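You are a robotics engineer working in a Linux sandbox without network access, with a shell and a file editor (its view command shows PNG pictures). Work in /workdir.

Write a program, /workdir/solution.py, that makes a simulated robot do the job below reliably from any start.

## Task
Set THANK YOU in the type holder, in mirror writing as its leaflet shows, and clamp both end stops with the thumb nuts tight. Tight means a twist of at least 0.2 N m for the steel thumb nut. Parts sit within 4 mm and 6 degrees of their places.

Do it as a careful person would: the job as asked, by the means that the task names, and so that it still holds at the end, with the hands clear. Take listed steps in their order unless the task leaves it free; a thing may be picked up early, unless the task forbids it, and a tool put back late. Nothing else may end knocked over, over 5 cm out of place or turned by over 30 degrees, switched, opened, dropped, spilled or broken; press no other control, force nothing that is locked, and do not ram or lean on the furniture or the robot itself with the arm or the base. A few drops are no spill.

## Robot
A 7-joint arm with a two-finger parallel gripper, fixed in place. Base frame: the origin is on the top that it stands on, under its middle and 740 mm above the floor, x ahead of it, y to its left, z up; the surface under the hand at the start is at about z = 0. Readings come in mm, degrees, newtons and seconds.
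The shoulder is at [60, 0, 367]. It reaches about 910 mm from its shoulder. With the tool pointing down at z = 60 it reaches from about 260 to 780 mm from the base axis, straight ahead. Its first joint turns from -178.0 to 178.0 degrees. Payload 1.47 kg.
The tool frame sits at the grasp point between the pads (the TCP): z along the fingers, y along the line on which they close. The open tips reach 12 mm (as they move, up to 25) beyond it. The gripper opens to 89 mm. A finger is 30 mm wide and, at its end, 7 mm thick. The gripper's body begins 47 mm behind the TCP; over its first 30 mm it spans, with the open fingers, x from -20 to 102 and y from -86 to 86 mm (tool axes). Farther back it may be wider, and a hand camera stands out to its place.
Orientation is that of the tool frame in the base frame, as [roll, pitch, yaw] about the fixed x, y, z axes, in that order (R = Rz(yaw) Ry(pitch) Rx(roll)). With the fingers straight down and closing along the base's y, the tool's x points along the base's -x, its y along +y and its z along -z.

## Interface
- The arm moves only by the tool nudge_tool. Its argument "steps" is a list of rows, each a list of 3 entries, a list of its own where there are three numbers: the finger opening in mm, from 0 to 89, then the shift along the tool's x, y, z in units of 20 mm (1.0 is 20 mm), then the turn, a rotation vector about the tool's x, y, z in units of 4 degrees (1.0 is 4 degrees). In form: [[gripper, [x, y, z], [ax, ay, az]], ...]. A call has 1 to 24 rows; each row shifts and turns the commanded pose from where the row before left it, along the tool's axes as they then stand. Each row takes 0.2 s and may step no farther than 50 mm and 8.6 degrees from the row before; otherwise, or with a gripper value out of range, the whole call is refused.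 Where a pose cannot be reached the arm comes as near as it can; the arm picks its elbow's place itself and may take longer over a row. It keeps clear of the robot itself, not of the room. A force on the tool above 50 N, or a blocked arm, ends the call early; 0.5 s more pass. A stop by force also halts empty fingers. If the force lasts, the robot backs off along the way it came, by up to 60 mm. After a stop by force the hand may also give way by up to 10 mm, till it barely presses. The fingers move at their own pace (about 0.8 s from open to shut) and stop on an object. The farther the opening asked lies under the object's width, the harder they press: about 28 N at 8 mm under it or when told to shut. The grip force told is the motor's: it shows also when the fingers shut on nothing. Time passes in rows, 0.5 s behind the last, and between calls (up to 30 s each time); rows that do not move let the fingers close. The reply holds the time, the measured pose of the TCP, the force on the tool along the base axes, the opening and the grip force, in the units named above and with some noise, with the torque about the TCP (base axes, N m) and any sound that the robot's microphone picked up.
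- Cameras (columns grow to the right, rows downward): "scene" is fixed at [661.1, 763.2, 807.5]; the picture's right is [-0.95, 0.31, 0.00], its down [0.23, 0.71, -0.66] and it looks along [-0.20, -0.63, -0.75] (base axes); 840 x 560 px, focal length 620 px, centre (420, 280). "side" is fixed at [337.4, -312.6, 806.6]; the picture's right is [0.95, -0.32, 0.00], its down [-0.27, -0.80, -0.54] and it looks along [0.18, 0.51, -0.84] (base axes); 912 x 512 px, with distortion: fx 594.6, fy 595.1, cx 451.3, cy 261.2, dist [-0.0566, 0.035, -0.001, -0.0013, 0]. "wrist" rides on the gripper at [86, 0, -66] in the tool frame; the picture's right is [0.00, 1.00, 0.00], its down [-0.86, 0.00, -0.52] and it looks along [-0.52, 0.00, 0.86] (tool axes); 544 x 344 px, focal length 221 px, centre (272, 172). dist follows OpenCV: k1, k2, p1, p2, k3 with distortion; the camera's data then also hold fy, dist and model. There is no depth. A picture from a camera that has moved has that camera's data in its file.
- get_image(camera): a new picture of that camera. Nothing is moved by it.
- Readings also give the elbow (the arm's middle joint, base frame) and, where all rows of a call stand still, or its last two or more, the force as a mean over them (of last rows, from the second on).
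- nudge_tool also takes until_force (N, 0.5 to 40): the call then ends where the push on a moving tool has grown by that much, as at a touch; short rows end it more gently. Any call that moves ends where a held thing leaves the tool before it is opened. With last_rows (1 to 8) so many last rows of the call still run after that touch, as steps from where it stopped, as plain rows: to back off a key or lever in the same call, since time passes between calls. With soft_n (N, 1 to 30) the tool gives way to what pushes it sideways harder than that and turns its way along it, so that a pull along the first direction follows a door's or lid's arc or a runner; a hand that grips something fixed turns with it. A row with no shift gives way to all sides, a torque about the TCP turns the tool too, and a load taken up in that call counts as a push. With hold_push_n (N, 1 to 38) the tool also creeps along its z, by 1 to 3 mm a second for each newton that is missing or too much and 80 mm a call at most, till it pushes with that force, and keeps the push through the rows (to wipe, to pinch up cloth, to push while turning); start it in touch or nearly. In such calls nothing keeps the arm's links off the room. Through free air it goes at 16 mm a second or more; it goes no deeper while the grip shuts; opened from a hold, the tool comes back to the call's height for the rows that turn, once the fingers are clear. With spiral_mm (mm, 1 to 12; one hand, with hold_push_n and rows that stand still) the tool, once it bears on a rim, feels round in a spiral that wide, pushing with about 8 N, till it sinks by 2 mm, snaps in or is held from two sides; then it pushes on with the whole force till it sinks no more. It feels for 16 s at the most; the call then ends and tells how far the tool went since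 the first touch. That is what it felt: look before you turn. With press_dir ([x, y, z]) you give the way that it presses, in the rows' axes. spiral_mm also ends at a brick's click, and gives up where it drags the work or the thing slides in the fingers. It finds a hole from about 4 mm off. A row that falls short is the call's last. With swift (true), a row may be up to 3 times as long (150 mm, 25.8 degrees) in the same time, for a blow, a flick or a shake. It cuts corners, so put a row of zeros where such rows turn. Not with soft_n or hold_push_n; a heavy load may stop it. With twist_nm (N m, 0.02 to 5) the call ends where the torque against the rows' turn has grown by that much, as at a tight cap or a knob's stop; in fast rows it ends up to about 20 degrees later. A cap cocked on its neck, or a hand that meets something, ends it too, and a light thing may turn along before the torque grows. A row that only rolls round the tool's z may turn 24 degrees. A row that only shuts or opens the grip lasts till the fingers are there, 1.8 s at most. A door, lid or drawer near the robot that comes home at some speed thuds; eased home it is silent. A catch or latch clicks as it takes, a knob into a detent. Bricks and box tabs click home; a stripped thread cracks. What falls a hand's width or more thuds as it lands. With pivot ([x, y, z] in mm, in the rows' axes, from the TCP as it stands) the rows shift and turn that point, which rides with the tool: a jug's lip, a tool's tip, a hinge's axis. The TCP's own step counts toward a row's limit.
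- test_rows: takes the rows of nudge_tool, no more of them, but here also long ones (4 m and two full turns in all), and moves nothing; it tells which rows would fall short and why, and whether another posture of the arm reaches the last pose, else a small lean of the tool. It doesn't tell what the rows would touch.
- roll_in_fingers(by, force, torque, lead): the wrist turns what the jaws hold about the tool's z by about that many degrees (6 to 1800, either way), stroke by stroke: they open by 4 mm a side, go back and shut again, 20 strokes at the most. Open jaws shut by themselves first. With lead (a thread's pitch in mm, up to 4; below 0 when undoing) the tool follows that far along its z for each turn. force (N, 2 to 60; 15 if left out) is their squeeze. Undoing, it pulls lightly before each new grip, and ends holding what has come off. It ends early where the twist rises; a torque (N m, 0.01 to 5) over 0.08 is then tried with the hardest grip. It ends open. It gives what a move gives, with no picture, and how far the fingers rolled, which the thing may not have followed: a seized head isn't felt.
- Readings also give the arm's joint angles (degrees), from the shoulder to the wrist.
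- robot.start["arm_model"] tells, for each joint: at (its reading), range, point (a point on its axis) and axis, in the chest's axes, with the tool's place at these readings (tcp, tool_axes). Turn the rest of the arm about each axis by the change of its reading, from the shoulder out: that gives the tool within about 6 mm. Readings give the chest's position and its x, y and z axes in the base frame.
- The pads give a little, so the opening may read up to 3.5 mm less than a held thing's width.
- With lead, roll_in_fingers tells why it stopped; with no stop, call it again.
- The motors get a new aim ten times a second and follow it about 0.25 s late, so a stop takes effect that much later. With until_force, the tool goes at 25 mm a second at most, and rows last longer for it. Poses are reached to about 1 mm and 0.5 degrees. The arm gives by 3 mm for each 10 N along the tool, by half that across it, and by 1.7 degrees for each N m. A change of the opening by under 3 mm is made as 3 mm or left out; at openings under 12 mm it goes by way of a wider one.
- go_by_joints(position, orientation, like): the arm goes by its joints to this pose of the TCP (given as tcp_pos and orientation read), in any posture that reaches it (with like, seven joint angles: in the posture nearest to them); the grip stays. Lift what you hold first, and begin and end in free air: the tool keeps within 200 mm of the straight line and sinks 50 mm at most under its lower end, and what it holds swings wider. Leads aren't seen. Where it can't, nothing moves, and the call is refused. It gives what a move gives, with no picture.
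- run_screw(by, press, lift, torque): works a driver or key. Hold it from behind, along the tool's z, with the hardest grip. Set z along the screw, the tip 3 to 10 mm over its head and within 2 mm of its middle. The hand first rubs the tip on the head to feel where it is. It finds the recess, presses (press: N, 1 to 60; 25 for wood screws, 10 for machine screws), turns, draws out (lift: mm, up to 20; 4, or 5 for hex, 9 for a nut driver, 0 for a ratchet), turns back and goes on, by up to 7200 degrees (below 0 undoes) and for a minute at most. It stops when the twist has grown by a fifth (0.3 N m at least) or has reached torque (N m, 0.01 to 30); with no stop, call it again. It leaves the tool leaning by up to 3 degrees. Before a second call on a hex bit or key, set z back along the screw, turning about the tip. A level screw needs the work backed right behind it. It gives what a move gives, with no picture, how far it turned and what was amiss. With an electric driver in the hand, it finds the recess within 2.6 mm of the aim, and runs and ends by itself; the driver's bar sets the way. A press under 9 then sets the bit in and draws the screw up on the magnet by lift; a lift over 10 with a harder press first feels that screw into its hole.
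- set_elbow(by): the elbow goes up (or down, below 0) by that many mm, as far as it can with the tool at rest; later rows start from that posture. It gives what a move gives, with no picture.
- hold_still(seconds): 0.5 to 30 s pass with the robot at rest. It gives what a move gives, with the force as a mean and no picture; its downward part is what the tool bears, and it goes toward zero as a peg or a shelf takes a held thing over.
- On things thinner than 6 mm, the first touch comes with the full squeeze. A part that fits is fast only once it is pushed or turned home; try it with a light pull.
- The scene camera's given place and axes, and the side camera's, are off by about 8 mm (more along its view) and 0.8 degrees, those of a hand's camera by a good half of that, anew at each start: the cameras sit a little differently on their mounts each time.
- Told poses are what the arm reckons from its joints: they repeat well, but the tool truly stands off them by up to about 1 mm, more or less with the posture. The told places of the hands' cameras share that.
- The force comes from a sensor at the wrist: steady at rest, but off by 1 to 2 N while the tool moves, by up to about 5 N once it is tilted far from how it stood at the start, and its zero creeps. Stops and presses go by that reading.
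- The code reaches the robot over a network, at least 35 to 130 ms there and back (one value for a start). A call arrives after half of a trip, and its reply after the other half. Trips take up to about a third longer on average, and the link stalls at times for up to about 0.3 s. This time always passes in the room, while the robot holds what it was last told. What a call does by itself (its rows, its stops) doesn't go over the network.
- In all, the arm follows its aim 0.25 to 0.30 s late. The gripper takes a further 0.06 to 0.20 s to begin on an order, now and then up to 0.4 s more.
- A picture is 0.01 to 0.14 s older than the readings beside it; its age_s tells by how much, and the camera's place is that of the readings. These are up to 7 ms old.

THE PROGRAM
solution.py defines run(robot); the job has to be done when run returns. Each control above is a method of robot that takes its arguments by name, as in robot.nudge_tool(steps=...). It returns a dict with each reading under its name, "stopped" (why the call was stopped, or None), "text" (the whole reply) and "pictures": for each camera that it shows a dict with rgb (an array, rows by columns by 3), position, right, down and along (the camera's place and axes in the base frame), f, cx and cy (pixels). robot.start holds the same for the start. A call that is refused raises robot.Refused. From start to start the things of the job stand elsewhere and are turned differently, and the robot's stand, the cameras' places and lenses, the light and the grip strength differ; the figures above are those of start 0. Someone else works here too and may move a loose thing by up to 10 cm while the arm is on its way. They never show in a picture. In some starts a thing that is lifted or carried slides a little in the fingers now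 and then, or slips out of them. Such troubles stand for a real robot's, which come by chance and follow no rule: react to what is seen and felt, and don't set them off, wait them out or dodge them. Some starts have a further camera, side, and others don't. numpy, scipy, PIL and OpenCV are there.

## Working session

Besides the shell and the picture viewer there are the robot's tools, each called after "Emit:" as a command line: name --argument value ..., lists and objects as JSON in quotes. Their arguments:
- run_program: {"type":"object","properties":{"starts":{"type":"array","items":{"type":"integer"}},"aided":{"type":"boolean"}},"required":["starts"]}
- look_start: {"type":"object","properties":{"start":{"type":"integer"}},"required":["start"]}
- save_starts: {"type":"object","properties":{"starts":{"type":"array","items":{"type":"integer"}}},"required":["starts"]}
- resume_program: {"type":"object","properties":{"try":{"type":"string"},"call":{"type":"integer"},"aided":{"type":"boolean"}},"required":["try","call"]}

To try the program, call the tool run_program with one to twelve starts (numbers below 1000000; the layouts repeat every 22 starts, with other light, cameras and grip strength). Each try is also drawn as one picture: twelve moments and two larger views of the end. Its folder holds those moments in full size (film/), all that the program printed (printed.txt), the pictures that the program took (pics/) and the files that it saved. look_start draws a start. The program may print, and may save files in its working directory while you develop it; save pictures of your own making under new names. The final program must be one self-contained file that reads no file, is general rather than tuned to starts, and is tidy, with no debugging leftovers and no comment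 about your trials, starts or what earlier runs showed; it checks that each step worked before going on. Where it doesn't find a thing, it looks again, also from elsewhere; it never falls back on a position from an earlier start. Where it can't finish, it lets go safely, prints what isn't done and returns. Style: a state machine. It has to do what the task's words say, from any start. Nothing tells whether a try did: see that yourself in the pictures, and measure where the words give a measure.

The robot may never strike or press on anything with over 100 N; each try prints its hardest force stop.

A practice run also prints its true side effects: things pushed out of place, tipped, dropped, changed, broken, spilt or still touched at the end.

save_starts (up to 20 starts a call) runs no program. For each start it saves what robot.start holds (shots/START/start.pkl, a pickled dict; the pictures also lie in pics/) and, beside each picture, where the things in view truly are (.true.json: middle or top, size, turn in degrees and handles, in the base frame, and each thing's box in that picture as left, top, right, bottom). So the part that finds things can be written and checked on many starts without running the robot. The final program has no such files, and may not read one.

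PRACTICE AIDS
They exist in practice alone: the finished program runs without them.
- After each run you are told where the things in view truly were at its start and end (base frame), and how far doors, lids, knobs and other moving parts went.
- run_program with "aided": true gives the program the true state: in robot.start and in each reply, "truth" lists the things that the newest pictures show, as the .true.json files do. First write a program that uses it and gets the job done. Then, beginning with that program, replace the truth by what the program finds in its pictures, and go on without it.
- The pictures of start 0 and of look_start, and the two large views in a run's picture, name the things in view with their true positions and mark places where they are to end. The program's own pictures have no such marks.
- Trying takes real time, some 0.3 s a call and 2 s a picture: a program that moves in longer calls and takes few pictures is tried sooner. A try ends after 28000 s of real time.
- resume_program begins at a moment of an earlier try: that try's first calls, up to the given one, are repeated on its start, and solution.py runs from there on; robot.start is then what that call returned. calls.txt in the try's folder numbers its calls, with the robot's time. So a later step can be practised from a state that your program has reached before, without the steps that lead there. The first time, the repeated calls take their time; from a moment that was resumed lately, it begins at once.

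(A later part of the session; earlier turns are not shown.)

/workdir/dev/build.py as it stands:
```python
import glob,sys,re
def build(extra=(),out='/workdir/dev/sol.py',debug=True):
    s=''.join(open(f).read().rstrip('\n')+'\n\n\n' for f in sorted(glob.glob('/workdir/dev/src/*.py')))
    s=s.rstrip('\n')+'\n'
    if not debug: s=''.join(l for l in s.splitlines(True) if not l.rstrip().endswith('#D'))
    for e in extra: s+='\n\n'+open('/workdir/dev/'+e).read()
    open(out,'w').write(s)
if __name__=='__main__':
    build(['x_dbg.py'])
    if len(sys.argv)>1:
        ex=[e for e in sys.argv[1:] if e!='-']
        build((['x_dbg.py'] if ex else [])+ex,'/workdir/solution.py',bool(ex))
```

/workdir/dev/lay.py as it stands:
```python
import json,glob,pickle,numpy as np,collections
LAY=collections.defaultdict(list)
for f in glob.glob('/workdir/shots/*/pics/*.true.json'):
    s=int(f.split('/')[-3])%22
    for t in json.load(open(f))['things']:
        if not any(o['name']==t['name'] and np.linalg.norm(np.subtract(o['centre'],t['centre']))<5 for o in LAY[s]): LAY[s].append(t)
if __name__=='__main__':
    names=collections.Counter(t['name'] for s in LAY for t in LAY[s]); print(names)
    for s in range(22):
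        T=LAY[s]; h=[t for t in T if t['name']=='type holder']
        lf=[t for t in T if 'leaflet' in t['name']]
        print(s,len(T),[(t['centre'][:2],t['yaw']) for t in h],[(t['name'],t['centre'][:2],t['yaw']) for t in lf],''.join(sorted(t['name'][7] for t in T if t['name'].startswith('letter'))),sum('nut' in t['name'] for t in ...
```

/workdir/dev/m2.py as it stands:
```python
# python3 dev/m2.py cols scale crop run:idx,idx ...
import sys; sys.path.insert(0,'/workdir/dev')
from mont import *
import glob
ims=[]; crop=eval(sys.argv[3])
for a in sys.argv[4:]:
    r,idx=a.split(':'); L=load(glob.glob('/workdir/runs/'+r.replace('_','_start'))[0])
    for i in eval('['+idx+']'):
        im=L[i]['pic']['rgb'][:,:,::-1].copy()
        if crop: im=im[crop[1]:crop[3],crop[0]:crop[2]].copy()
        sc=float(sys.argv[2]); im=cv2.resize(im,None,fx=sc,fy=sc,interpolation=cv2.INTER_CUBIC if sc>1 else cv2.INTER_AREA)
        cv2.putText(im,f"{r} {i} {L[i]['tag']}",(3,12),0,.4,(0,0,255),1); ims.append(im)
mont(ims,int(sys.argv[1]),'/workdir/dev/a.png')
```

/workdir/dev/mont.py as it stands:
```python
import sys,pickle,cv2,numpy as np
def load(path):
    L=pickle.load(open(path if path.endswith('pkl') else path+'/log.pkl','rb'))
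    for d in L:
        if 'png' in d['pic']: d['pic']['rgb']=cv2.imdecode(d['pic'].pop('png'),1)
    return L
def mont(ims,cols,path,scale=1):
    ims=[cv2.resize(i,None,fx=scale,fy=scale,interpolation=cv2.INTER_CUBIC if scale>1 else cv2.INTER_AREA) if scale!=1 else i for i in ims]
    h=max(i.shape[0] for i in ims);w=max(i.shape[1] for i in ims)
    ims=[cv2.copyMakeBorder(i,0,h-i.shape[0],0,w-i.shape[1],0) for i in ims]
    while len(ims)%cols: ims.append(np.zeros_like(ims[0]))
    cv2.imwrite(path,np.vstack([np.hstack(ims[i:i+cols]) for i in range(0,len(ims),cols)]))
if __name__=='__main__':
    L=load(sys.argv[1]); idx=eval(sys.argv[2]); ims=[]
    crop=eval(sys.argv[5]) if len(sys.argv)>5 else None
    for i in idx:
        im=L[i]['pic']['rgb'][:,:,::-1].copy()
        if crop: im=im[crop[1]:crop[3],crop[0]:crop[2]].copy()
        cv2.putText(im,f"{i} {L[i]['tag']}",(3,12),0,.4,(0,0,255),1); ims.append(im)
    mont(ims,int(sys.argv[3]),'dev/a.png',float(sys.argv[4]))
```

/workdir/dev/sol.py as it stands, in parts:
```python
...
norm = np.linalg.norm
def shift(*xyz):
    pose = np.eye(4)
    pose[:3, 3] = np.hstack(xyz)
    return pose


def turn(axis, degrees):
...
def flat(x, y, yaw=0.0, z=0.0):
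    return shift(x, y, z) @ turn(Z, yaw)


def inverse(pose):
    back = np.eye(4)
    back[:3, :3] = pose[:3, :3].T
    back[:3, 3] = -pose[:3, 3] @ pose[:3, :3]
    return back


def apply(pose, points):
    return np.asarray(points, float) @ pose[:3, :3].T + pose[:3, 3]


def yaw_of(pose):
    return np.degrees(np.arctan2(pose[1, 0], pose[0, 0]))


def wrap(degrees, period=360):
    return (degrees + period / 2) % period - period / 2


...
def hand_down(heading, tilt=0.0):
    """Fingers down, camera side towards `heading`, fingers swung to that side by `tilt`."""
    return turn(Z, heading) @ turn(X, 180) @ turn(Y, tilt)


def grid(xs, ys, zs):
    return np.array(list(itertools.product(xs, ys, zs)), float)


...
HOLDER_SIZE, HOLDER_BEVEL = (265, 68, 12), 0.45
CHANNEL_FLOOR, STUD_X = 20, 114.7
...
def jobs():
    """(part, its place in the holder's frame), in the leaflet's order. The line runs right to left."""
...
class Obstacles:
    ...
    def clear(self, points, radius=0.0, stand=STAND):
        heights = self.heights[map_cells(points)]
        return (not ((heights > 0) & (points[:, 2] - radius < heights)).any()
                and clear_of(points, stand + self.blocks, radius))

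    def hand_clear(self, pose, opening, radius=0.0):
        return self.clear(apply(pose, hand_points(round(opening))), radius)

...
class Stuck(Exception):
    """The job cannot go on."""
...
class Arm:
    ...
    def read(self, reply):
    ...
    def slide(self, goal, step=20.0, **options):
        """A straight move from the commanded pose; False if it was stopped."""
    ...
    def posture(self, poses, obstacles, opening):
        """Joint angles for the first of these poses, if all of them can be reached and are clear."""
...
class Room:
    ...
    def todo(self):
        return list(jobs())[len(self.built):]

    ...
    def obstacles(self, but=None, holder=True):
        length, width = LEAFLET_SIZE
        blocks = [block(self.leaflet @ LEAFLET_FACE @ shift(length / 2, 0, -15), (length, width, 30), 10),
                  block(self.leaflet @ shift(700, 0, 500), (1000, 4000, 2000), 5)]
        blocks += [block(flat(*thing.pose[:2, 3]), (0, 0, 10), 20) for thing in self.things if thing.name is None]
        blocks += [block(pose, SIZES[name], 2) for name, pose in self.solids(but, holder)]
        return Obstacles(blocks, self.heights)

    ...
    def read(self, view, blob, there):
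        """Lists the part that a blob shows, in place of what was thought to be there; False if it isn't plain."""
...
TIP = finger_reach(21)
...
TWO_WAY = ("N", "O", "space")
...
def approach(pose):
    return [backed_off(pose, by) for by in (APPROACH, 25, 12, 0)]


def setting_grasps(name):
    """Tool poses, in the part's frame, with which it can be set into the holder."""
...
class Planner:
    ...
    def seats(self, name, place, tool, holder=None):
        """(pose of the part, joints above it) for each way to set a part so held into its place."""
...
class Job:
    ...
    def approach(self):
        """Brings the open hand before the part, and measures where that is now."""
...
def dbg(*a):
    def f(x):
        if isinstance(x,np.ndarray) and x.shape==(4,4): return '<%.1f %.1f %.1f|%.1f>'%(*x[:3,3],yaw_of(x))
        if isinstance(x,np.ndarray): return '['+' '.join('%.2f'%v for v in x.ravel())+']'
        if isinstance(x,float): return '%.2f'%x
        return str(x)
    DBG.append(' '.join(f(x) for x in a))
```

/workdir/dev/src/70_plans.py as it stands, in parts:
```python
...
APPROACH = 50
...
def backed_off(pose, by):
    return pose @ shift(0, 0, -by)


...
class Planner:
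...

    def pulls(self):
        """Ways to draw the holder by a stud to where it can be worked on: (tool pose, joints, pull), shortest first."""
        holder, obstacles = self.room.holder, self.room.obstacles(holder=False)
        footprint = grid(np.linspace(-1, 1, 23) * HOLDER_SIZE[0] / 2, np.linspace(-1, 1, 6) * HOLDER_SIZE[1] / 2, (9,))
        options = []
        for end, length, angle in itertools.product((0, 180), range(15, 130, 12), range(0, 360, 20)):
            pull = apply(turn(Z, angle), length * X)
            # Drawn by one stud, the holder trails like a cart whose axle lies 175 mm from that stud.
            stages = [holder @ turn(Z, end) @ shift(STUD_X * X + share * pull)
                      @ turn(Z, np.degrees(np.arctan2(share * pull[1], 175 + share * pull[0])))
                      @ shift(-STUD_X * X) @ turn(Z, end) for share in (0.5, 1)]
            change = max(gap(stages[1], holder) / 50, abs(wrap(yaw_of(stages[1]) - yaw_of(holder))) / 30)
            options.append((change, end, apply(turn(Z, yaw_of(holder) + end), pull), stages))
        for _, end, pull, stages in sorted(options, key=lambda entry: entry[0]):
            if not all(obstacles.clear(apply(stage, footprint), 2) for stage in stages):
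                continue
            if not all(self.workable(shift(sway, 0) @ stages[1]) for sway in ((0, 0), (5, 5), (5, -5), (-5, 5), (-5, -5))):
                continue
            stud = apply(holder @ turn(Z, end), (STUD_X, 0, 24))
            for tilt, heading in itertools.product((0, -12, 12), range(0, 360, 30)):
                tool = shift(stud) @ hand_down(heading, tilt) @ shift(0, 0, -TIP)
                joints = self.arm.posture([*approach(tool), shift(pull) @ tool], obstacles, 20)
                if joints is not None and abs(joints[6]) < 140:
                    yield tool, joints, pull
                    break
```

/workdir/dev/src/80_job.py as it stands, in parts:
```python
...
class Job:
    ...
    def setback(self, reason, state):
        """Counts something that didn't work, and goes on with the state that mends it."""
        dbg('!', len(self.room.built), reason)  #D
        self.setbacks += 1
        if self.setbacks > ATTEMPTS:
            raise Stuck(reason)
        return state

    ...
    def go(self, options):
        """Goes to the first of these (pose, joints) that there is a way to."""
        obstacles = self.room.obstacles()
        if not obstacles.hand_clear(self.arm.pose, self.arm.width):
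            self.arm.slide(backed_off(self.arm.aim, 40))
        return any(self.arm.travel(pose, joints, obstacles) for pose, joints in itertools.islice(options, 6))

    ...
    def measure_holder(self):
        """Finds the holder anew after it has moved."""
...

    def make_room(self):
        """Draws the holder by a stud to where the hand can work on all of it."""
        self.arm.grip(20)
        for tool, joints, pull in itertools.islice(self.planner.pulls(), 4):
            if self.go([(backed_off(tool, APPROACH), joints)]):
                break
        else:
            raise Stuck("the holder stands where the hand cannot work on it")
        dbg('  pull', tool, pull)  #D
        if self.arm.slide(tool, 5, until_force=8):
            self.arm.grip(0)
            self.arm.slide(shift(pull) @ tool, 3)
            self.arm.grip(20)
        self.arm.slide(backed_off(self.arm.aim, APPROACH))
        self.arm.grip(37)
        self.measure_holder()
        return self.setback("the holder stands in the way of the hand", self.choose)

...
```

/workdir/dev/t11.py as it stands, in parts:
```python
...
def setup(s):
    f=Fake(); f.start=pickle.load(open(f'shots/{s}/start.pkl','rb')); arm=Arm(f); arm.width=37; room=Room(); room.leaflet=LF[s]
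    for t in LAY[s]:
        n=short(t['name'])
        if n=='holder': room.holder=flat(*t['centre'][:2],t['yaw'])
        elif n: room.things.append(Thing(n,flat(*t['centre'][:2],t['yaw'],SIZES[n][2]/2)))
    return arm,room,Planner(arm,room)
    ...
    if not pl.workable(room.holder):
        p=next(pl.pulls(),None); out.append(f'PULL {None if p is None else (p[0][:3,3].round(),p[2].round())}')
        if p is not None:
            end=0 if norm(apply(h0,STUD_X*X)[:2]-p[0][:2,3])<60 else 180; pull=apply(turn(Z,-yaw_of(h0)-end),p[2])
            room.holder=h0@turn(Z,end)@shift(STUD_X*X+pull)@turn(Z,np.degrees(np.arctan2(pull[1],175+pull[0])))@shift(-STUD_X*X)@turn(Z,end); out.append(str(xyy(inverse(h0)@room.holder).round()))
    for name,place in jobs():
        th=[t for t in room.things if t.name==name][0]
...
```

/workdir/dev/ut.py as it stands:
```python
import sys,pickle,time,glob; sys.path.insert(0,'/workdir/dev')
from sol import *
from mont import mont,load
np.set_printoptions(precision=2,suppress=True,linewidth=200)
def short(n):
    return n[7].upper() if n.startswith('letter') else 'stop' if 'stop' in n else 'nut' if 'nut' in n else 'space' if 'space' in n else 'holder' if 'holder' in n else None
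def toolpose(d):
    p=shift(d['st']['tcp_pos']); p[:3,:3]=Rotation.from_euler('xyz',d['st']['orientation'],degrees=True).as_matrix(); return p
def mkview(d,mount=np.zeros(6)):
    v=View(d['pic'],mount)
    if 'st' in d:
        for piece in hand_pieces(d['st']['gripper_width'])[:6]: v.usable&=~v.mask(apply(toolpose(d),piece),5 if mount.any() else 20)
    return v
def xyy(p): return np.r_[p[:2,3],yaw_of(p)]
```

View /workdir/dev/a.png

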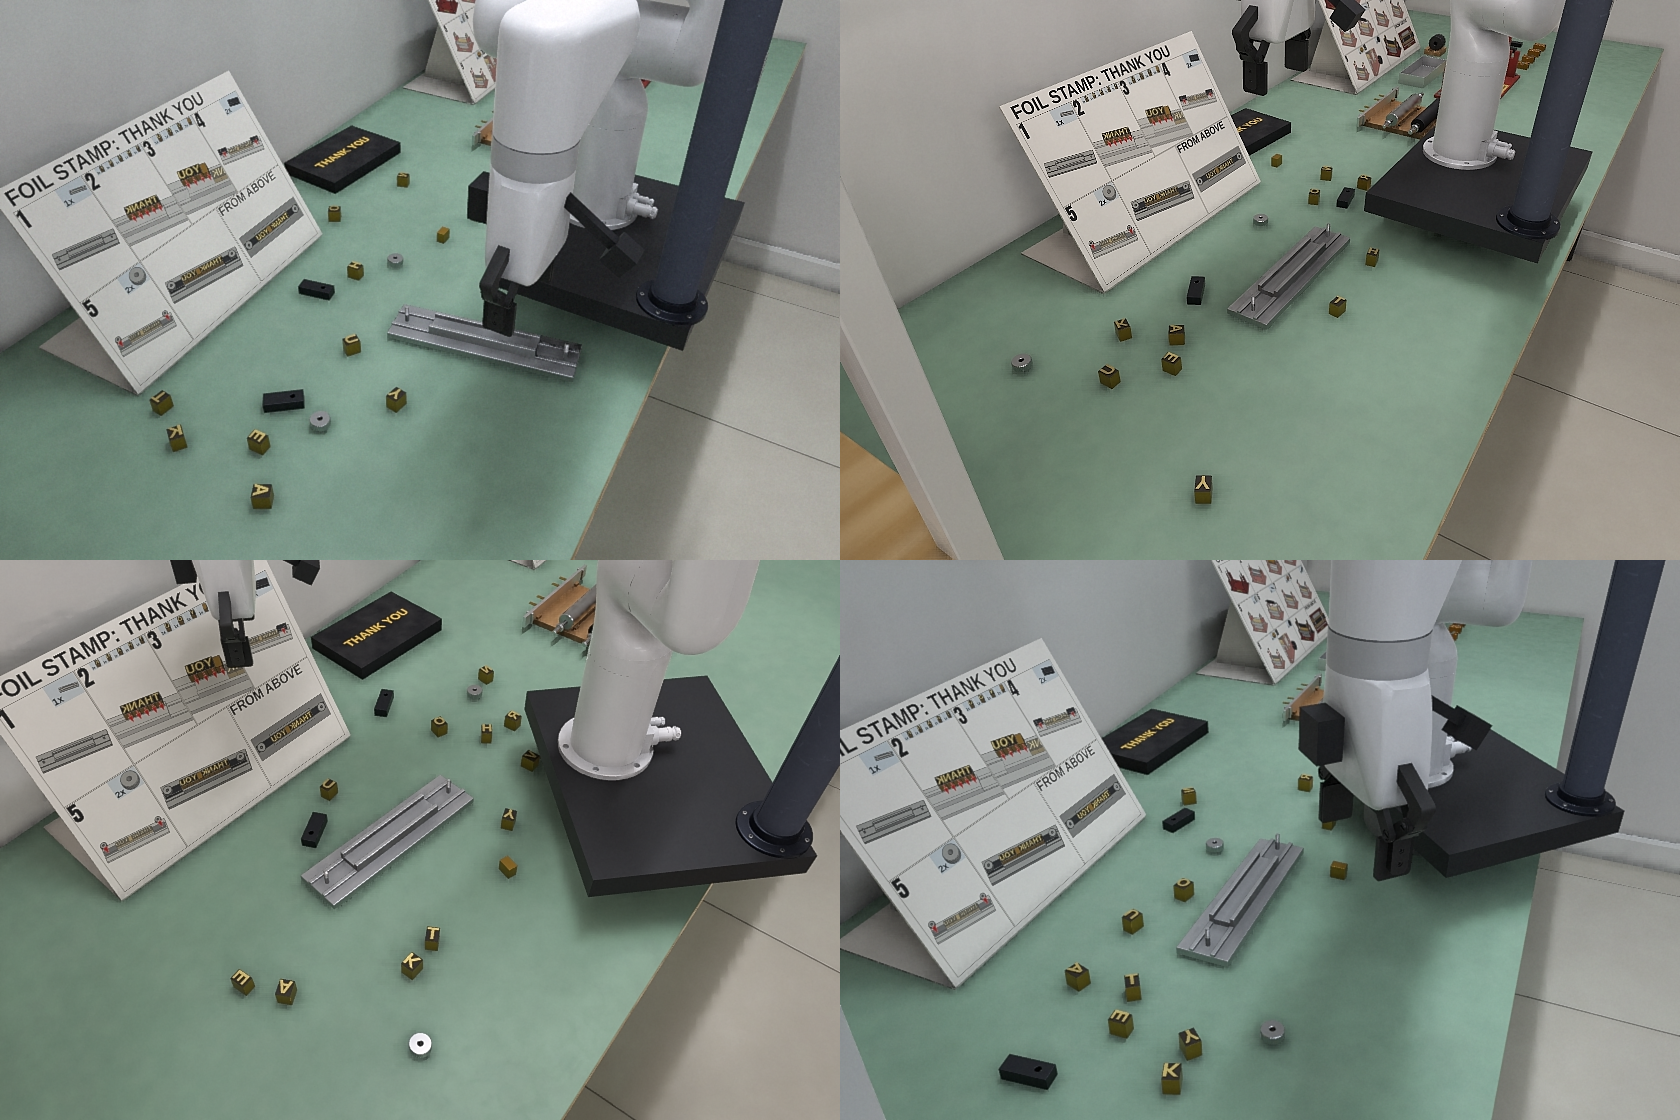

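```bash
cd /workdir && cat > dev/t16.py <<'EOF'
from t11 import *
arm,room,pl=setup(21); h=room.holder; ob=room.obstacles(holder=False)
for d in (50,60,70,80,90,100):
    pull=apply(turn(Z,-yaw_of(h)),d*Y)
    st=h@shift(STUD_X*X+pull)@turn(Z,np.degrees(np.arctan2(pull[1],175+pull[0])))@shift(-STUD_X*X)
    t=time.time()
    print(d,xyy(st).round(),[(n,[any(pl.seats(n,p,tool,st)) for tool in setting_grasps(n)[:2]]) for n,p in room.todo() if not any(any(pl.seats(n,p,tool,st)) for tool in setting_grasps(n)[:2])],time.time()-t)
stud=apply(h,(STUD_X,0,24))
for tilt,heading in itertools.product((0,-12,12),range(0,360,30)):
    tool=shift(stud)@hand_down(heading,tilt)@shift(0,0,-TIP)
    ok=[ob.hand_clear(p,20) for p in approach(tool)]
    if any(ok): print(tilt,heading,ok,arm.posture([*approach(tool),shift(0,70,0)@tool],ob,20))
EOF
python3 dev/t16.py
```

```text
50 [119. 281. 174.] [('H', [False, False]), ('A', [False, False]), ('N', [False, False]), ('K', [False, False]), ('space', [False, False])] 0.04055643081665039
60 [118. 285. 171.] [('N', [False, False]), ('K', [False, False]), ('space', [False, False])] 0.04130959510803223
70 [117. 288. 168.] [('space', [False, False]), ('Y', [False, False])] 0.043262481689453125
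80 [115. 292. 165.] [('space', [False, False])] 0.04161977767944336
90 [113. 296. 162.] [] 0.04275822639465332
100 [111. 301. 159.] [] 0.04225516319274902
0 90 [True, True, True, True] [102.93  -5.82  -0.   173.26  -0.    12.57  12.93]
0 270 [True, True, True, True] None
-12 30 [True, False, False, False] None
-12 60 [True, True, False, False] None
-12 90 [True, True, True, True] [100.94   1.97   0.22 160.43   4.62  29.46   6.92]
-12 120 [True, True, False, False] None
-12 150 [True, False, False, False] None
12 210 [True, False, False, False] None
12 240 [True, True, False, False] None
12 270 [True, True, True, True] None
12 300 [True, True, False, False] None
12 330 [True, False, False, False] None
```

```bash
cd /workdir && python3 - <<'EOF'
def sub(f,a,b):
    s=open(f).read(); assert s.count(a)==1,(f,a,s.count(a)); open(f,'w').write(s.replace(a,b))
f='dev/src/70_plans.py'
s=open(f).read(); a=s.index('    def pulls(self):')
s=s[:a]+'''    def pulls(self):
        """Ways to draw the holder by its walls to where it can be worked on: (tool pose, its end, joints); least first."""
        holder, obstacles = self.room.holder, self.room.obstacles(holder=False)
        footprint = grid(np.linspace(-1, 1, 23) * HOLDER_SIZE[0] / 2, np.linspace(-1, 1, 6) * HOLDER_SIZE[1] / 2, (9,))
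        changes = grid(np.arange(-80, 81, 8), np.arange(-80, 81, 8), np.arange(-25, 26, 5))
        grips = [shift(x, 0, 15) @ hand_down(heading, tilt) @ shift(0, 0, -TIP + abs(tilt) / -4)
                 for tilt in (0, 15, -15) for x in (0, 30, -30, 58, -58) for heading in (0, 180)]
        for change in sorted(changes, key=lambda change: norm(change * (1, 1, 1.5))):
            stages = [holder @ flat(*change * share) for share in (0.5, 1)]
            sways = (shift(x, y, 0) @ stages[1] for x, y in ((0, 0), (3, 3), (3, -3), (-3, 3), (-3, -3)))
            if all(obstacles.clear(apply(stage, footprint), 2) for stage in stages) and all(map(self.workable, sways)):
                for grip in grips:
                    joints = self.arm.posture(approach(holder @ grip) + [stages[1] @ grip], obstacles, 46)
                    if joints is not None and abs(joints[6]) < 140:
                        yield holder @ grip, stages[1] @ grip, joints
                        break
'''
open(f,'w').write(s)
f='dev/src/80_job.py'
s=open(f).read(); a=s.index('    def make_room(self):'); b=s.index('        self.measure_holder()\n        return self.setback("the holder stands')
s=s[:a]+'''    def make_room(self):
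        """Draws the holder a little way, to where the hand can work on all of it."""
        self.arm.grip(46)
        for start, end, joints in itertools.islice(self.planner.pulls(), 4):
            if self.go([(backed_off(start, APPROACH), joints)]):
                break
        else:
            raise Stuck("the holder stands where the hand cannot work on it")
        dbg('  pull', start, end)  #D
        if self.arm.slide(start, 4, until_force=8):
            self.arm.grip(0)
            self.arm.slide(end, 2)
            dbg('  pulled', self.arm.width, self.arm.pose, self.arm.force)  #D
            self.arm.grip(46)
        self.arm.slide(backed_off(self.arm.aim, APPROACH))
        self.arm.grip(37)
'''+s[b:]
open(f,'w').write(s)
s=open('dev/t11.py').read(); a=s.index("        p=next(pl.pulls()"); b=s.index("    for name,place in jobs():")
s=s[:a]+'''        p=next(pl.pulls(),None)
        if p is None: out.append('NOPULL')
        else: room.holder=p[1]@inverse(p[0])@h0; out.append(f'PULL {xyy(inverse(h0)@room.holder).round()} at {xyy(inverse(h0)@p[0]).round()} {time.time()-t0:.0f}s')
'''+s[b:]
open('dev/t11.py','w').write(s)
EOF
python3 dev/build.py; python3 dev/t11.py "(3,5,11,21)"
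```

```text
3 PULL [-8.  8.  5.] at [  0.   0. 180.] 1s H:t0s0o16 Y:t15s0o16 stop:t-15s0o16 nut:t-25s0o16 5
5 PULL [-8.  0.  5.] at [  0.   0. 180.] 0s H:t-15s0o16 space:t-15s0o16 Y:t-25s0o16 3
11 PULL [-8.  8.  5.] at [  0.   0. 180.] 1s H:t-35s0o16 space:t-15s0o16 4
21 PULL [ -0. -32. -10.] at [-58.   0.   0.] 4s 6
```

```bash
cd /workdir && python3 dev/build.py x_tap.py && cat > dev/sm.py <<'EOF'
# summary of the end state of runs from the logged truth
from ut import *
for r in sys.argv[1:]:
  for folder in sorted(glob.glob('/workdir/runs/'+r+'*')):
    L=pickle.load(open(folder+'/log.pkl','rb')); last={}; nuts=[]
    d=L[-1]; T=d['truth'] or []
    h=[t for t in T if short(t['name'])=='holder']
    if not h: print(folder,'no holder'); continue
    H=d['holder']; out=[]; worst=0
    Ht=flat(*h[0]['centre'][:2],h[0]['yaw']); Ht=Ht@turn(Z,180*(Ht[:3,0]@H[:3,0]<0))
    for name,place in jobs():
        p=Ht@place; ts=[t for t in T if short(t['name'])==name]
        if not ts: out.append(name+':unseen'); continue
        t=min(ts,key=lambda t:norm(t['centre']-p[:3,3])); e=apply(inverse(p),t['centre']); y=wrap(t['yaw']-yaw_of(p),180 if name in TWO_WAY else 360)*(name!='nut')
        worst=max(worst,norm(e))
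        if norm(e)>2.6 or abs(y)>4 or t['tilt']>4 and t['tilt']<176: out.append(f"{name}:{e.round(1)},{y:.0f},{t['tilt']}")
    print(folder.split('/')[-1],'worst %.1f'%worst,*out)
EOF
```

```text
(no output)
```

Emit:
run_program --starts '[25,27,43,33]' --aided true

```text
start 25: the program ran to its end; ended at 420 s after 285 calls; force stops 0; side effects: none; picture: runs/023_start25/film.png
truly, at the start (base frame, mm): type holder middle [190.0, 350.0, 19.0], turned -90.0 degrees; letter t type middle [91.0, 392.0, 12.0], turned 174.0 degrees; letter h type middle [101.0, 249.0, 12.0], turned -169.0 degrees; letter a type middle [250.0, 566.0, 12.0], turned 126.0 degrees; letter n type middle [298.0, 36.0, 12.0], turned 110.0 degrees; letter k type middle [321.0, 598.0, 12.0], turned 60.0 degrees; brass space middle [411.0, 37.0, 10.0], turned 2.0 degrees; letter y type middle [69.0, 749.0, 12.0], turned 32.0 degrees; letter o type middle [274.0, 128.0, 12.0], turned -160.0 degrees; letter u type middle [274.0, 676.0, 12.0], turned -91.0 degrees; black end stop middle [291.0, 467.0, 8.0], turned -61.0 degrees; black end stop middle [226.0, 95.0, 8.0], turned -79.0 degrees; steel thumb nut middle [392.0, 717.0, 7.0], turned 36.0 degrees; steel thumb nut middle [317.0, 245.0, 7.0], turned -17.0 degrees; letter v type middle [150.0, 90.0, 12.0], turned -90.0 degrees; letter e type middle [220.0, 615.0, 12.0], turned -87.0 degrees
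truly, at the end (base frame, mm): type holder middle [200.0, 346.0, 19.0], turned -79.0 degrees; letter t type middle [188.0, 403.0, 34.0], turned 101.0 degrees; letter h type middle [101.0, 249.0, 12.0], turned -169.0 degrees; letter a type middle [250.0, 566.0, 12.0], turned 126.0 degrees; letter n type middle [298.0, 36.0, 12.0], turned 110.0 degrees; letter k type middle [321.0, 598.0, 12.0], turned 60.0 degrees; brass space middle [411.0, 37.0, 10.0], turned 2.0 degrees; letter y type middle [69.0, 749.0, 12.0], turned 32.0 degrees; letter o type middle [274.0, 128.0, 12.0], turned -160.0 degrees; letter u type middle [274.0, 676.0, 12.0], turned -91.0 degrees; black end stop middle [291.0, 467.0, 8.0], turned -61.0 degrees; black end stop middle [226.0, 95.0, 8.0], turned -79.0 degrees; steel thumb nut middle [392.0, 717.0, 7.0], turned 36.0 degrees; steel thumb nut middle [317.0, 245.0, 7.0], turned -17.0 degrees; letter v type middle [150.0, 90.0, 12.0], turned -90.0 degrees; type leaflet middle [498.0, 330.0, 133.0], turned -92.0 degrees
Not done: T, H, A, N, K, space, Y, O, U, stop, stop, nut, nut; the holder stands in the way of the hand.
! 0 the holder stands in the way of the hand
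! 0 the holder stands in the way of the hand
! 0 the T slipped out of the fingers
! examined T <193.1 410.3 34.1|93.7> [-0.04 0.92 0.38] 0.41 3
! 0 the holder stands in the way of the hand
! 0 the T is no longer where it was seen
! examined T <150.3 401.6 33.3|107.2> [-0.04 0.93 0.37] 0.44 3
! 0 the holder stands in the way of the hand
! 0 the holder stands in the way of the hand
! 0 the holder stands in the way of the hand
! 0 the holder stands in the way of the hand
! 0 the holder stands in the way of the hand
! 0 the holder stands in the way of the hand
! 0 the holder stands in the way of the hand
! 0 the holder stands in the way of the hand
! 0 the holder stands in the way of the hand
! 0 the holder stands in the way of the hand
! GIVE UP the holder stands in the way of the hand
END clock 420.40 calls 285 pics 83 cpu 46.63

start 27: the program ran to its end; ended at 386 s after 279 calls; force stops 0; side effects: none; picture: runs/023_start27/film.png
truly, at the start (base frame, mm): type holder middle [358.0, 41.0, 19.0], turned -143.0 degrees; letter t type middle [324.0, 213.0, 12.0], turned 165.0 degrees; letter h type middle [188.0, -146.0, 12.0], turned 171.0 degrees; letter a type middle [504.0, 263.0, 12.0], turned -18.0 degrees; letter n type middle [162.0, -290.0, 12.0], turned 33.0 degrees; letter k type middle [354.0, 248.0, 12.0], turned -47.0 degrees; brass space middle [209.0, 116.0, 10.0], turned 27.0 degrees; letter y type middle [191.0, 34.0, 12.0], turned -26.0 degrees; letter o type middle [259.0, -172.0, 12.0], turned 24.0 degrees; letter u type middle [438.0, -58.0, 12.0], turned 139.0 degrees; black end stop middle [462.0, 14.0, 8.0], turned 69.0 degrees; black end stop middle [339.0, -245.0, 8.0], turned -109.0 degrees; steel thumb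 nut middle [357.0, 348.0, 7.0], turned -169.0 degrees; steel thumb nut middle [188.0, -252.0, 7.0], turned 49.0 degrees
truly, at the end (base frame, mm): type holder middle [359.0, 37.0, 19.0], turned -139.0 degrees; letter t type middle [324.0, 213.0, 12.0], turned 165.0 degrees; letter h type middle [188.0, -146.0, 12.0], turned 171.0 degrees; letter a type middle [504.0, 263.0, 12.0], turned -18.0 degrees; letter n type middle [162.0, -290.0, 12.0], turned 33.0 degrees; letter k type middle [354.0, 248.0, 12.0], turned -47.0 degrees; brass space middle [209.0, 116.0, 10.0], turned 27.0 degrees; letter y type middle [191.0, 34.0, 12.0], turned -26.0 degrees; letter o type middle [259.0, -172.0, 12.0], turned 24.0 degrees; letter u type middle [438.0, -58.0, 12.0], turned 139.0 degrees; black end stop middle [462.0, 14.0, 8.0], turned 69.0 degrees; black end stop middle [339.0, -245.0, 8.0], turned -109.0 degrees; steel thumb nut middle [357.0, 348.0, 7.0], turned -169.0 degrees; steel thumb nut middle [188.0, -252.0, 7.0], turned 49.0 degrees; letter v type middle [134.0, -78.0, 12.0], turned -135.0 degrees; type leaflet middle [620.0, -111.0, 133.0], turned -139.0 degrees
Not done: T, H, A, N, K, space, Y, O, U, stop, stop, nut, nut; the holder stands in the way of the hand.
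! 0 the holder stands in the way of the hand
! 0 the holder stands in the way of the hand
! 0 the holder stands in the way of the hand
! 0 the holder stands in the way of the hand
! 0 the holder stands in the way of the hand
! 0 the holder stands in the way of the hand
! 0 the holder stands in the way of the hand
! 0 the holder stands in the way of the hand
! 0 the holder stands in the way of the hand
! 0 the holder stands in the way of the hand
! 0 the holder stands in the way of the hand
! 0 the holder stands in the way of the hand
! 0 the holder stands in the way of the hand
! 0 the holder stands in the way of the hand
! 0 the holder stands in the way of the hand
! GIVE UP the holder stands in the way of the hand
END clock 386.40 calls 279 pics 78 cpu 22.85

start 43: the program ran to its end; ended at 424 s after 285 calls; force stops 0; side effects: none; picture: runs/023_start43/film.png
truly, at the start (base frame, mm): type holder middle [117.0, 264.0, 19.0], turned -169.0 degrees; letter t type middle [419.0, 578.0, 12.0], turned -4.0 degrees; letter h type middle [362.0, 224.0, 12.0], turned -87.0 degrees; letter a type middle [216.0, 622.0, 12.0], turned 120.0 degrees; letter n type middle [444.0, -56.0, 12.0], turned -75.0 degrees; letter k type middle [360.0, 610.0, 12.0], turned -124.0 degrees; brass space middle [291.0, 65.0, 10.0], turned -180.0 degrees; letter y type middle [163.0, 423.0, 12.0], turned -8.0 degrees; letter o type middle [487.0, 105.0, 12.0], turned 119.0 degrees; letter u type middle [270.0, 368.0, 12.0], turned 146.0 degrees; black end stop middle [288.0, 495.0, 8.0], turned -141.0 degrees; black end stop middle [390.0, 289.0, 8.0], turned -169.0 degrees; steel thumb nut middle [227.0, 499.0, 7.0], turned 161.0 degrees; steel thumb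 nut middle [325.0, 164.0, 7.0], turned 108.0 degrees; type leaflet middle [564.0, 372.0, 133.0], turned -88.0 degrees; stamped proof lid middle [590.0, -70.0, 13.0], turned -96.0 degrees
truly, at the end (base frame, mm): type holder middle [118.0, 288.0, 19.0], turned -177.0 degrees; letter t type middle [419.0, 578.0, 12.0], turned -4.0 degrees; letter h type middle [362.0, 224.0, 12.0], turned -87.0 degrees; letter a type middle [216.0, 622.0, 12.0], turned 120.0 degrees; letter n type middle [444.0, -56.0, 12.0], turned -75.0 degrees; letter k type middle [360.0, 610.0, 12.0], turned -124.0 degrees; brass space middle [291.0, 65.0, 10.0], turned -180.0 degrees; letter y type middle [163.0, 423.0, 12.0], turned -8.0 degrees; letter o type middle [487.0, 105.0, 12.0], turned 119.0 degrees; letter u type middle [270.0, 368.0, 12.0], turned 146.0 degrees; black end stop middle [288.0, 495.0, 8.0], turned -141.0 degrees; black end stop middle [390.0, 289.0, 8.0], turned -169.0 degrees; steel thumb nut middle [227.0, 499.0, 7.0], turned 161.0 degrees; steel thumb nut middle [325.0, 164.0, 7.0], turned 108.0 degrees; letter v type middle [200.0, 40.0, 12.0], turned -90.0 degrees; letter r type middle [270.0, -20.0, 12.0], turned -90.0 degrees
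Not done: T, H, A, N, K, space, Y, O, U, stop, stop, nut, nut; the holder stands in the way of the hand.
! 0 the holder could not be measured
! 0 the holder stands in the way of the hand
! 0 the holder stands in the way of the hand
! 0 the holder stands in the way of the hand
! 0 the holder stands in the way of the hand
! 0 the holder stands in the way of the hand
! 0 the holder stands in the way of the hand
! 0 the holder stands in the way of the hand
! 0 the holder stands in the way of the hand
! 0 the holder stands in the way of the hand
! 0 the holder stands in the way of the hand
! 0 the holder stands in the way of the hand
! 0 the holder stands in the way of the hand
! 0 the holder stands in the way of the hand
! 0 the holder stands in the way of the hand
! GIVE UP the holder stands in the way of the hand
END clock 423.70 calls 285 pics 83 cpu 25.60

start 33: the program ran to its end; ended at 749 s after 494 calls; force stops 0; side effects: none; picture: runs/023_start33/film.png
truly, at the start (base frame, mm): type holder middle [346.0, 78.0, 19.0], turned -135.0 degrees; letter t type middle [529.0, 194.0, 12.0], turned 170.0 degrees; letter h type middle [160.0, -47.0, 12.0], turned 134.0 degrees; letter a type middle [582.0, 153.0, 12.0], turned 30.0 degrees; letter n type middle [333.0, -201.0, 12.0], turned 86.0 degrees; letter k type middle [527.0, 334.0, 12.0], turned -24.0 degrees; brass space middle [208.0, 76.0, 10.0], turned -134.0 degrees; letter y type middle [496.0, 299.0, 12.0], turned 4.0 degrees; letter o type middle [419.0, 39.0, 12.0], turned 125.0 degrees; letter u type middle [499.0, 79.0, 12.0], turned -58.0 degrees; black end stop middle [655.0, 268.0, 8.0], turned 142.0 degrees; black end stop middle [369.0, -142.0, 8.0], turned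 30.0 degrees; steel thumb nut middle [411.0, 314.0, 7.0], turned 117.0 degrees; steel thumb nut middle [343.0, -53.0, 7.0], turned 162.0 degrees; type leaflet middle [628.0, -104.0, 133.0], turned -136.0 degrees; letter e type middle [555.0, 244.0, 12.0], turned -132.0 degrees
truly, at the end (base frame, mm): type holder middle [352.0, 73.0, 19.0], turned -129.0 degrees; letter t type middle [394.0, 126.0, 32.0], turned 51.0 degrees; letter h type middle [384.0, 113.0, 32.0], turned 51.0 degrees; letter a type middle [373.0, 100.0, 32.0], turned 51.0 degrees; letter n type middle [363.0, 86.0, 32.0], turned -129.0 degrees; letter k type middle [351.0, 73.0, 32.0], turned 51.0 degrees; brass space middle [342.0, 61.0, 30.0], turned -129.0 degrees; letter y type middle [332.0, 49.0, 32.0], turned 51.0 degrees; letter o type middle [321.0, 35.0, 32.0], turned 51.0 degrees; letter u type middle [309.0, 21.0, 32.0], turned 51.0 degrees; black end stop middle [286.0, -6.0, 19.0], turned -129.0 degrees; black end stop middle [417.0, 153.0, 19.0], turned 50.0 degrees; steel thumb nut middle [279.0, -16.0, 33.0], turned 38.0 degrees; steel thumb nut middle [424.0, 162.0, 33.0], turned -35.0 degrees; letter v type middle [134.0, -78.0, 12.0], turned -135.0 degrees; letter e type middle [555.0, 244.0, 12.0], turned -132.0 degrees
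THANK YOU is set and both end stops are clamped.
! 0 the holder stands in the way of the hand
! 0 the holder stands in the way of the hand
! 1 the H lies awkwardly
! examined H <251.6 -223.7 12.6|134.7> [-0.07 0.02 1.00] 0.23 3
! 1 the H lies awkwardly
! examined H <248.6 -223.4 11.5|135.5> [-0.00 0.00 1.00] 0.29 3
! 5 the space lies awkwardly
! examined space <275.4 200.2 9.5|-133.7> [0.00 0.00 1.00] 0.19 3
! felt stop [-1.28 0.64 -0.43] stopped in row 4: it sank and bears again, or is held from two sides; the commanded pose is now the measured one
END clock 748.40 calls 494 pics 94 cpu 27.92
```

```bash
cd /workdir && for s in 27 43 25 33; do echo == $s; grep -E "pull|anew|stopped|calibrated|REFUS" runs/023_start$s/dbg.txt | head -12 | cut -c1-170; done; python3 dev/m2.py 4 0.8 None 023_43:6,7,8,9,15,16,17,18 023_25:29,30,31,32
```

```text
== 27
  calibrated [-6.30 -5.09 -6.23 0.05 0.50 -0.82] <357.1 41.2 0.0|37.5> 0.12 4
  pull <357.1 41.2 40.6|37.5> <361.9 34.9 40.6|42.5>
  pulled 34.40 <358.4 37.3 40.0|41.7> [-3.60 5.00 0.40]
  holder anew True <358.4 37.5 0.0|40.9>
  pull <358.4 37.5 40.6|40.9> <358.4 37.5 40.6|45.9>
  pulled 35.20 <358.3 36.8 41.5|43.3> [0.20 -1.50 1.00]
  holder anew True <358.4 37.3 0.0|40.9>
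  pull <358.4 37.3 40.6|40.9> <358.4 37.3 40.6|45.9>
  pulled 35.20 <357.9 36.6 41.6|43.6> [-1.00 1.00 0.50]
  holder anew True <358.5 37.6 0.0|40.9>
  pull <358.5 37.6 40.6|40.9> <358.5 37.6 40.6|45.9>
  pulled 35.20 <358.5 36.9 40.9|43.7> [1.50 -1.50 0.30]
== 43
  calibrated None None inf 2
  calibrated [-0.90 -0.57 9.21 -0.20 0.22 -0.63] <116.9 264.3 0.0|10.4> 0.14 3
  pull <173.9 274.9 40.6|10.4> <177.0 297.7 40.6|0.4>
  pulled 36.30 <174.0 291.3 38.2|2.0> [-1.00 -9.40 0.10]
  holder anew True <115.0 283.7 0.0|6.8>
  pull <144.8 287.2 40.6|6.8> <152.0 290.9 40.6|-3.2>
  pulled 37.60 <147.7 287.5 40.0|-1.0> [-7.70 -5.40 1.30]
  holder anew True <115.5 283.8 0.0|6.1>
  pull <145.4 287.0 40.6|6.1> <152.6 290.6 40.6|-3.9>
  pulled 38.00 <148.1 287.7 40.4|-1.6> [-7.00 -4.30 0.60]
  holder anew True <115.5 284.5 0.0|5.9>
  pull <145.4 287.5 40.6|5.9> <152.6 293.7 40.6|0.9>
== 25
  calibrated [1.28 -2.13 -13.69 0.38 -0.08 0.02] <189.7 349.7 0.0|90.0> 0.23 4
  pull <189.7 349.7 40.6|90.0> <197.7 357.7 40.6|95.0>
  pulled 35.10 <192.2 353.1 39.9|93.9> [-10.10 -5.90 4.60]
  holder anew True <192.8 351.0 0.0|91.8>
  pull <192.8 351.0 40.6|91.8> <200.8 351.2 40.6|96.8>
  pulled 33.50 <197.6 350.2 40.5|95.3> [-7.50 -1.50 2.60]
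  holder anew True <197.6 350.0 0.0|95.5>
  stopped nudge_tool stopped in row 3: the held thing left the tool; the commanded  [193.1, 404.9, 71.2] [-0.1, 0.1, -0.1]
  pull <198.3 350.5 40.6|95.2> <166.5 347.5 40.6|110.2>
  pulled 33.50 <169.8 346.5 39.2|108.9> [5.10 1.00 -0.40]
  holder anew True <169.9 345.0 0.0|108.9>
  pull <169.9 345.0 40.6|108.9> <202.7 347.8 40.6|98.9>
== 33
  calibrated [0.58 1.10 0.68 -0.37 0.45 -0.42] <345.9 78.7 0.0|45.2> 0.14 4
  pull <345.9 78.7 40.6|45.2> <357.2 78.7 40.6|50.2>
  pulled 34.80 <350.0 79.0 40.2|48.7> [-10.90 2.40 5.50]
  holder anew True <349.0 77.4 0.0|47.5>
  pull <349.0 77.4 40.6|47.5> <354.9 72.0 40.6|52.5>
  pulled 34.00 <351.5 73.8 40.1|51.1> [-3.80 3.70 -0.20]
  holder anew True <351.6 73.5 0.0|50.9>
  stopped nudge_tool stopped in row 20: the force on the tool changed by as much as [264.2, -211.1, 32.6] [1.3, 1.0, -1.1]
  stopped nudge_tool stopped in row 19: the force on the tool changed by as much as [250.7, -225.6, 29.9] [-0.3, 0.0, 0.2]
  stopped nudge_tool stopped in row 14: the force on the tool changed by as much as [376.3, 104.4, 55.2] [0.0, -0.6, -0.3]
  stopped nudge_tool stopped in row 14: the force on the tool changed by as much as [366.2, 91.9, 55.3] [-0.5, -0.7, -0.1]
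  stopped nudge_tool stopped in row 14: the force on the tool changed by as much as [354.4, 76.6, 55.7] [-0.3, -0.4, 0.0]
```

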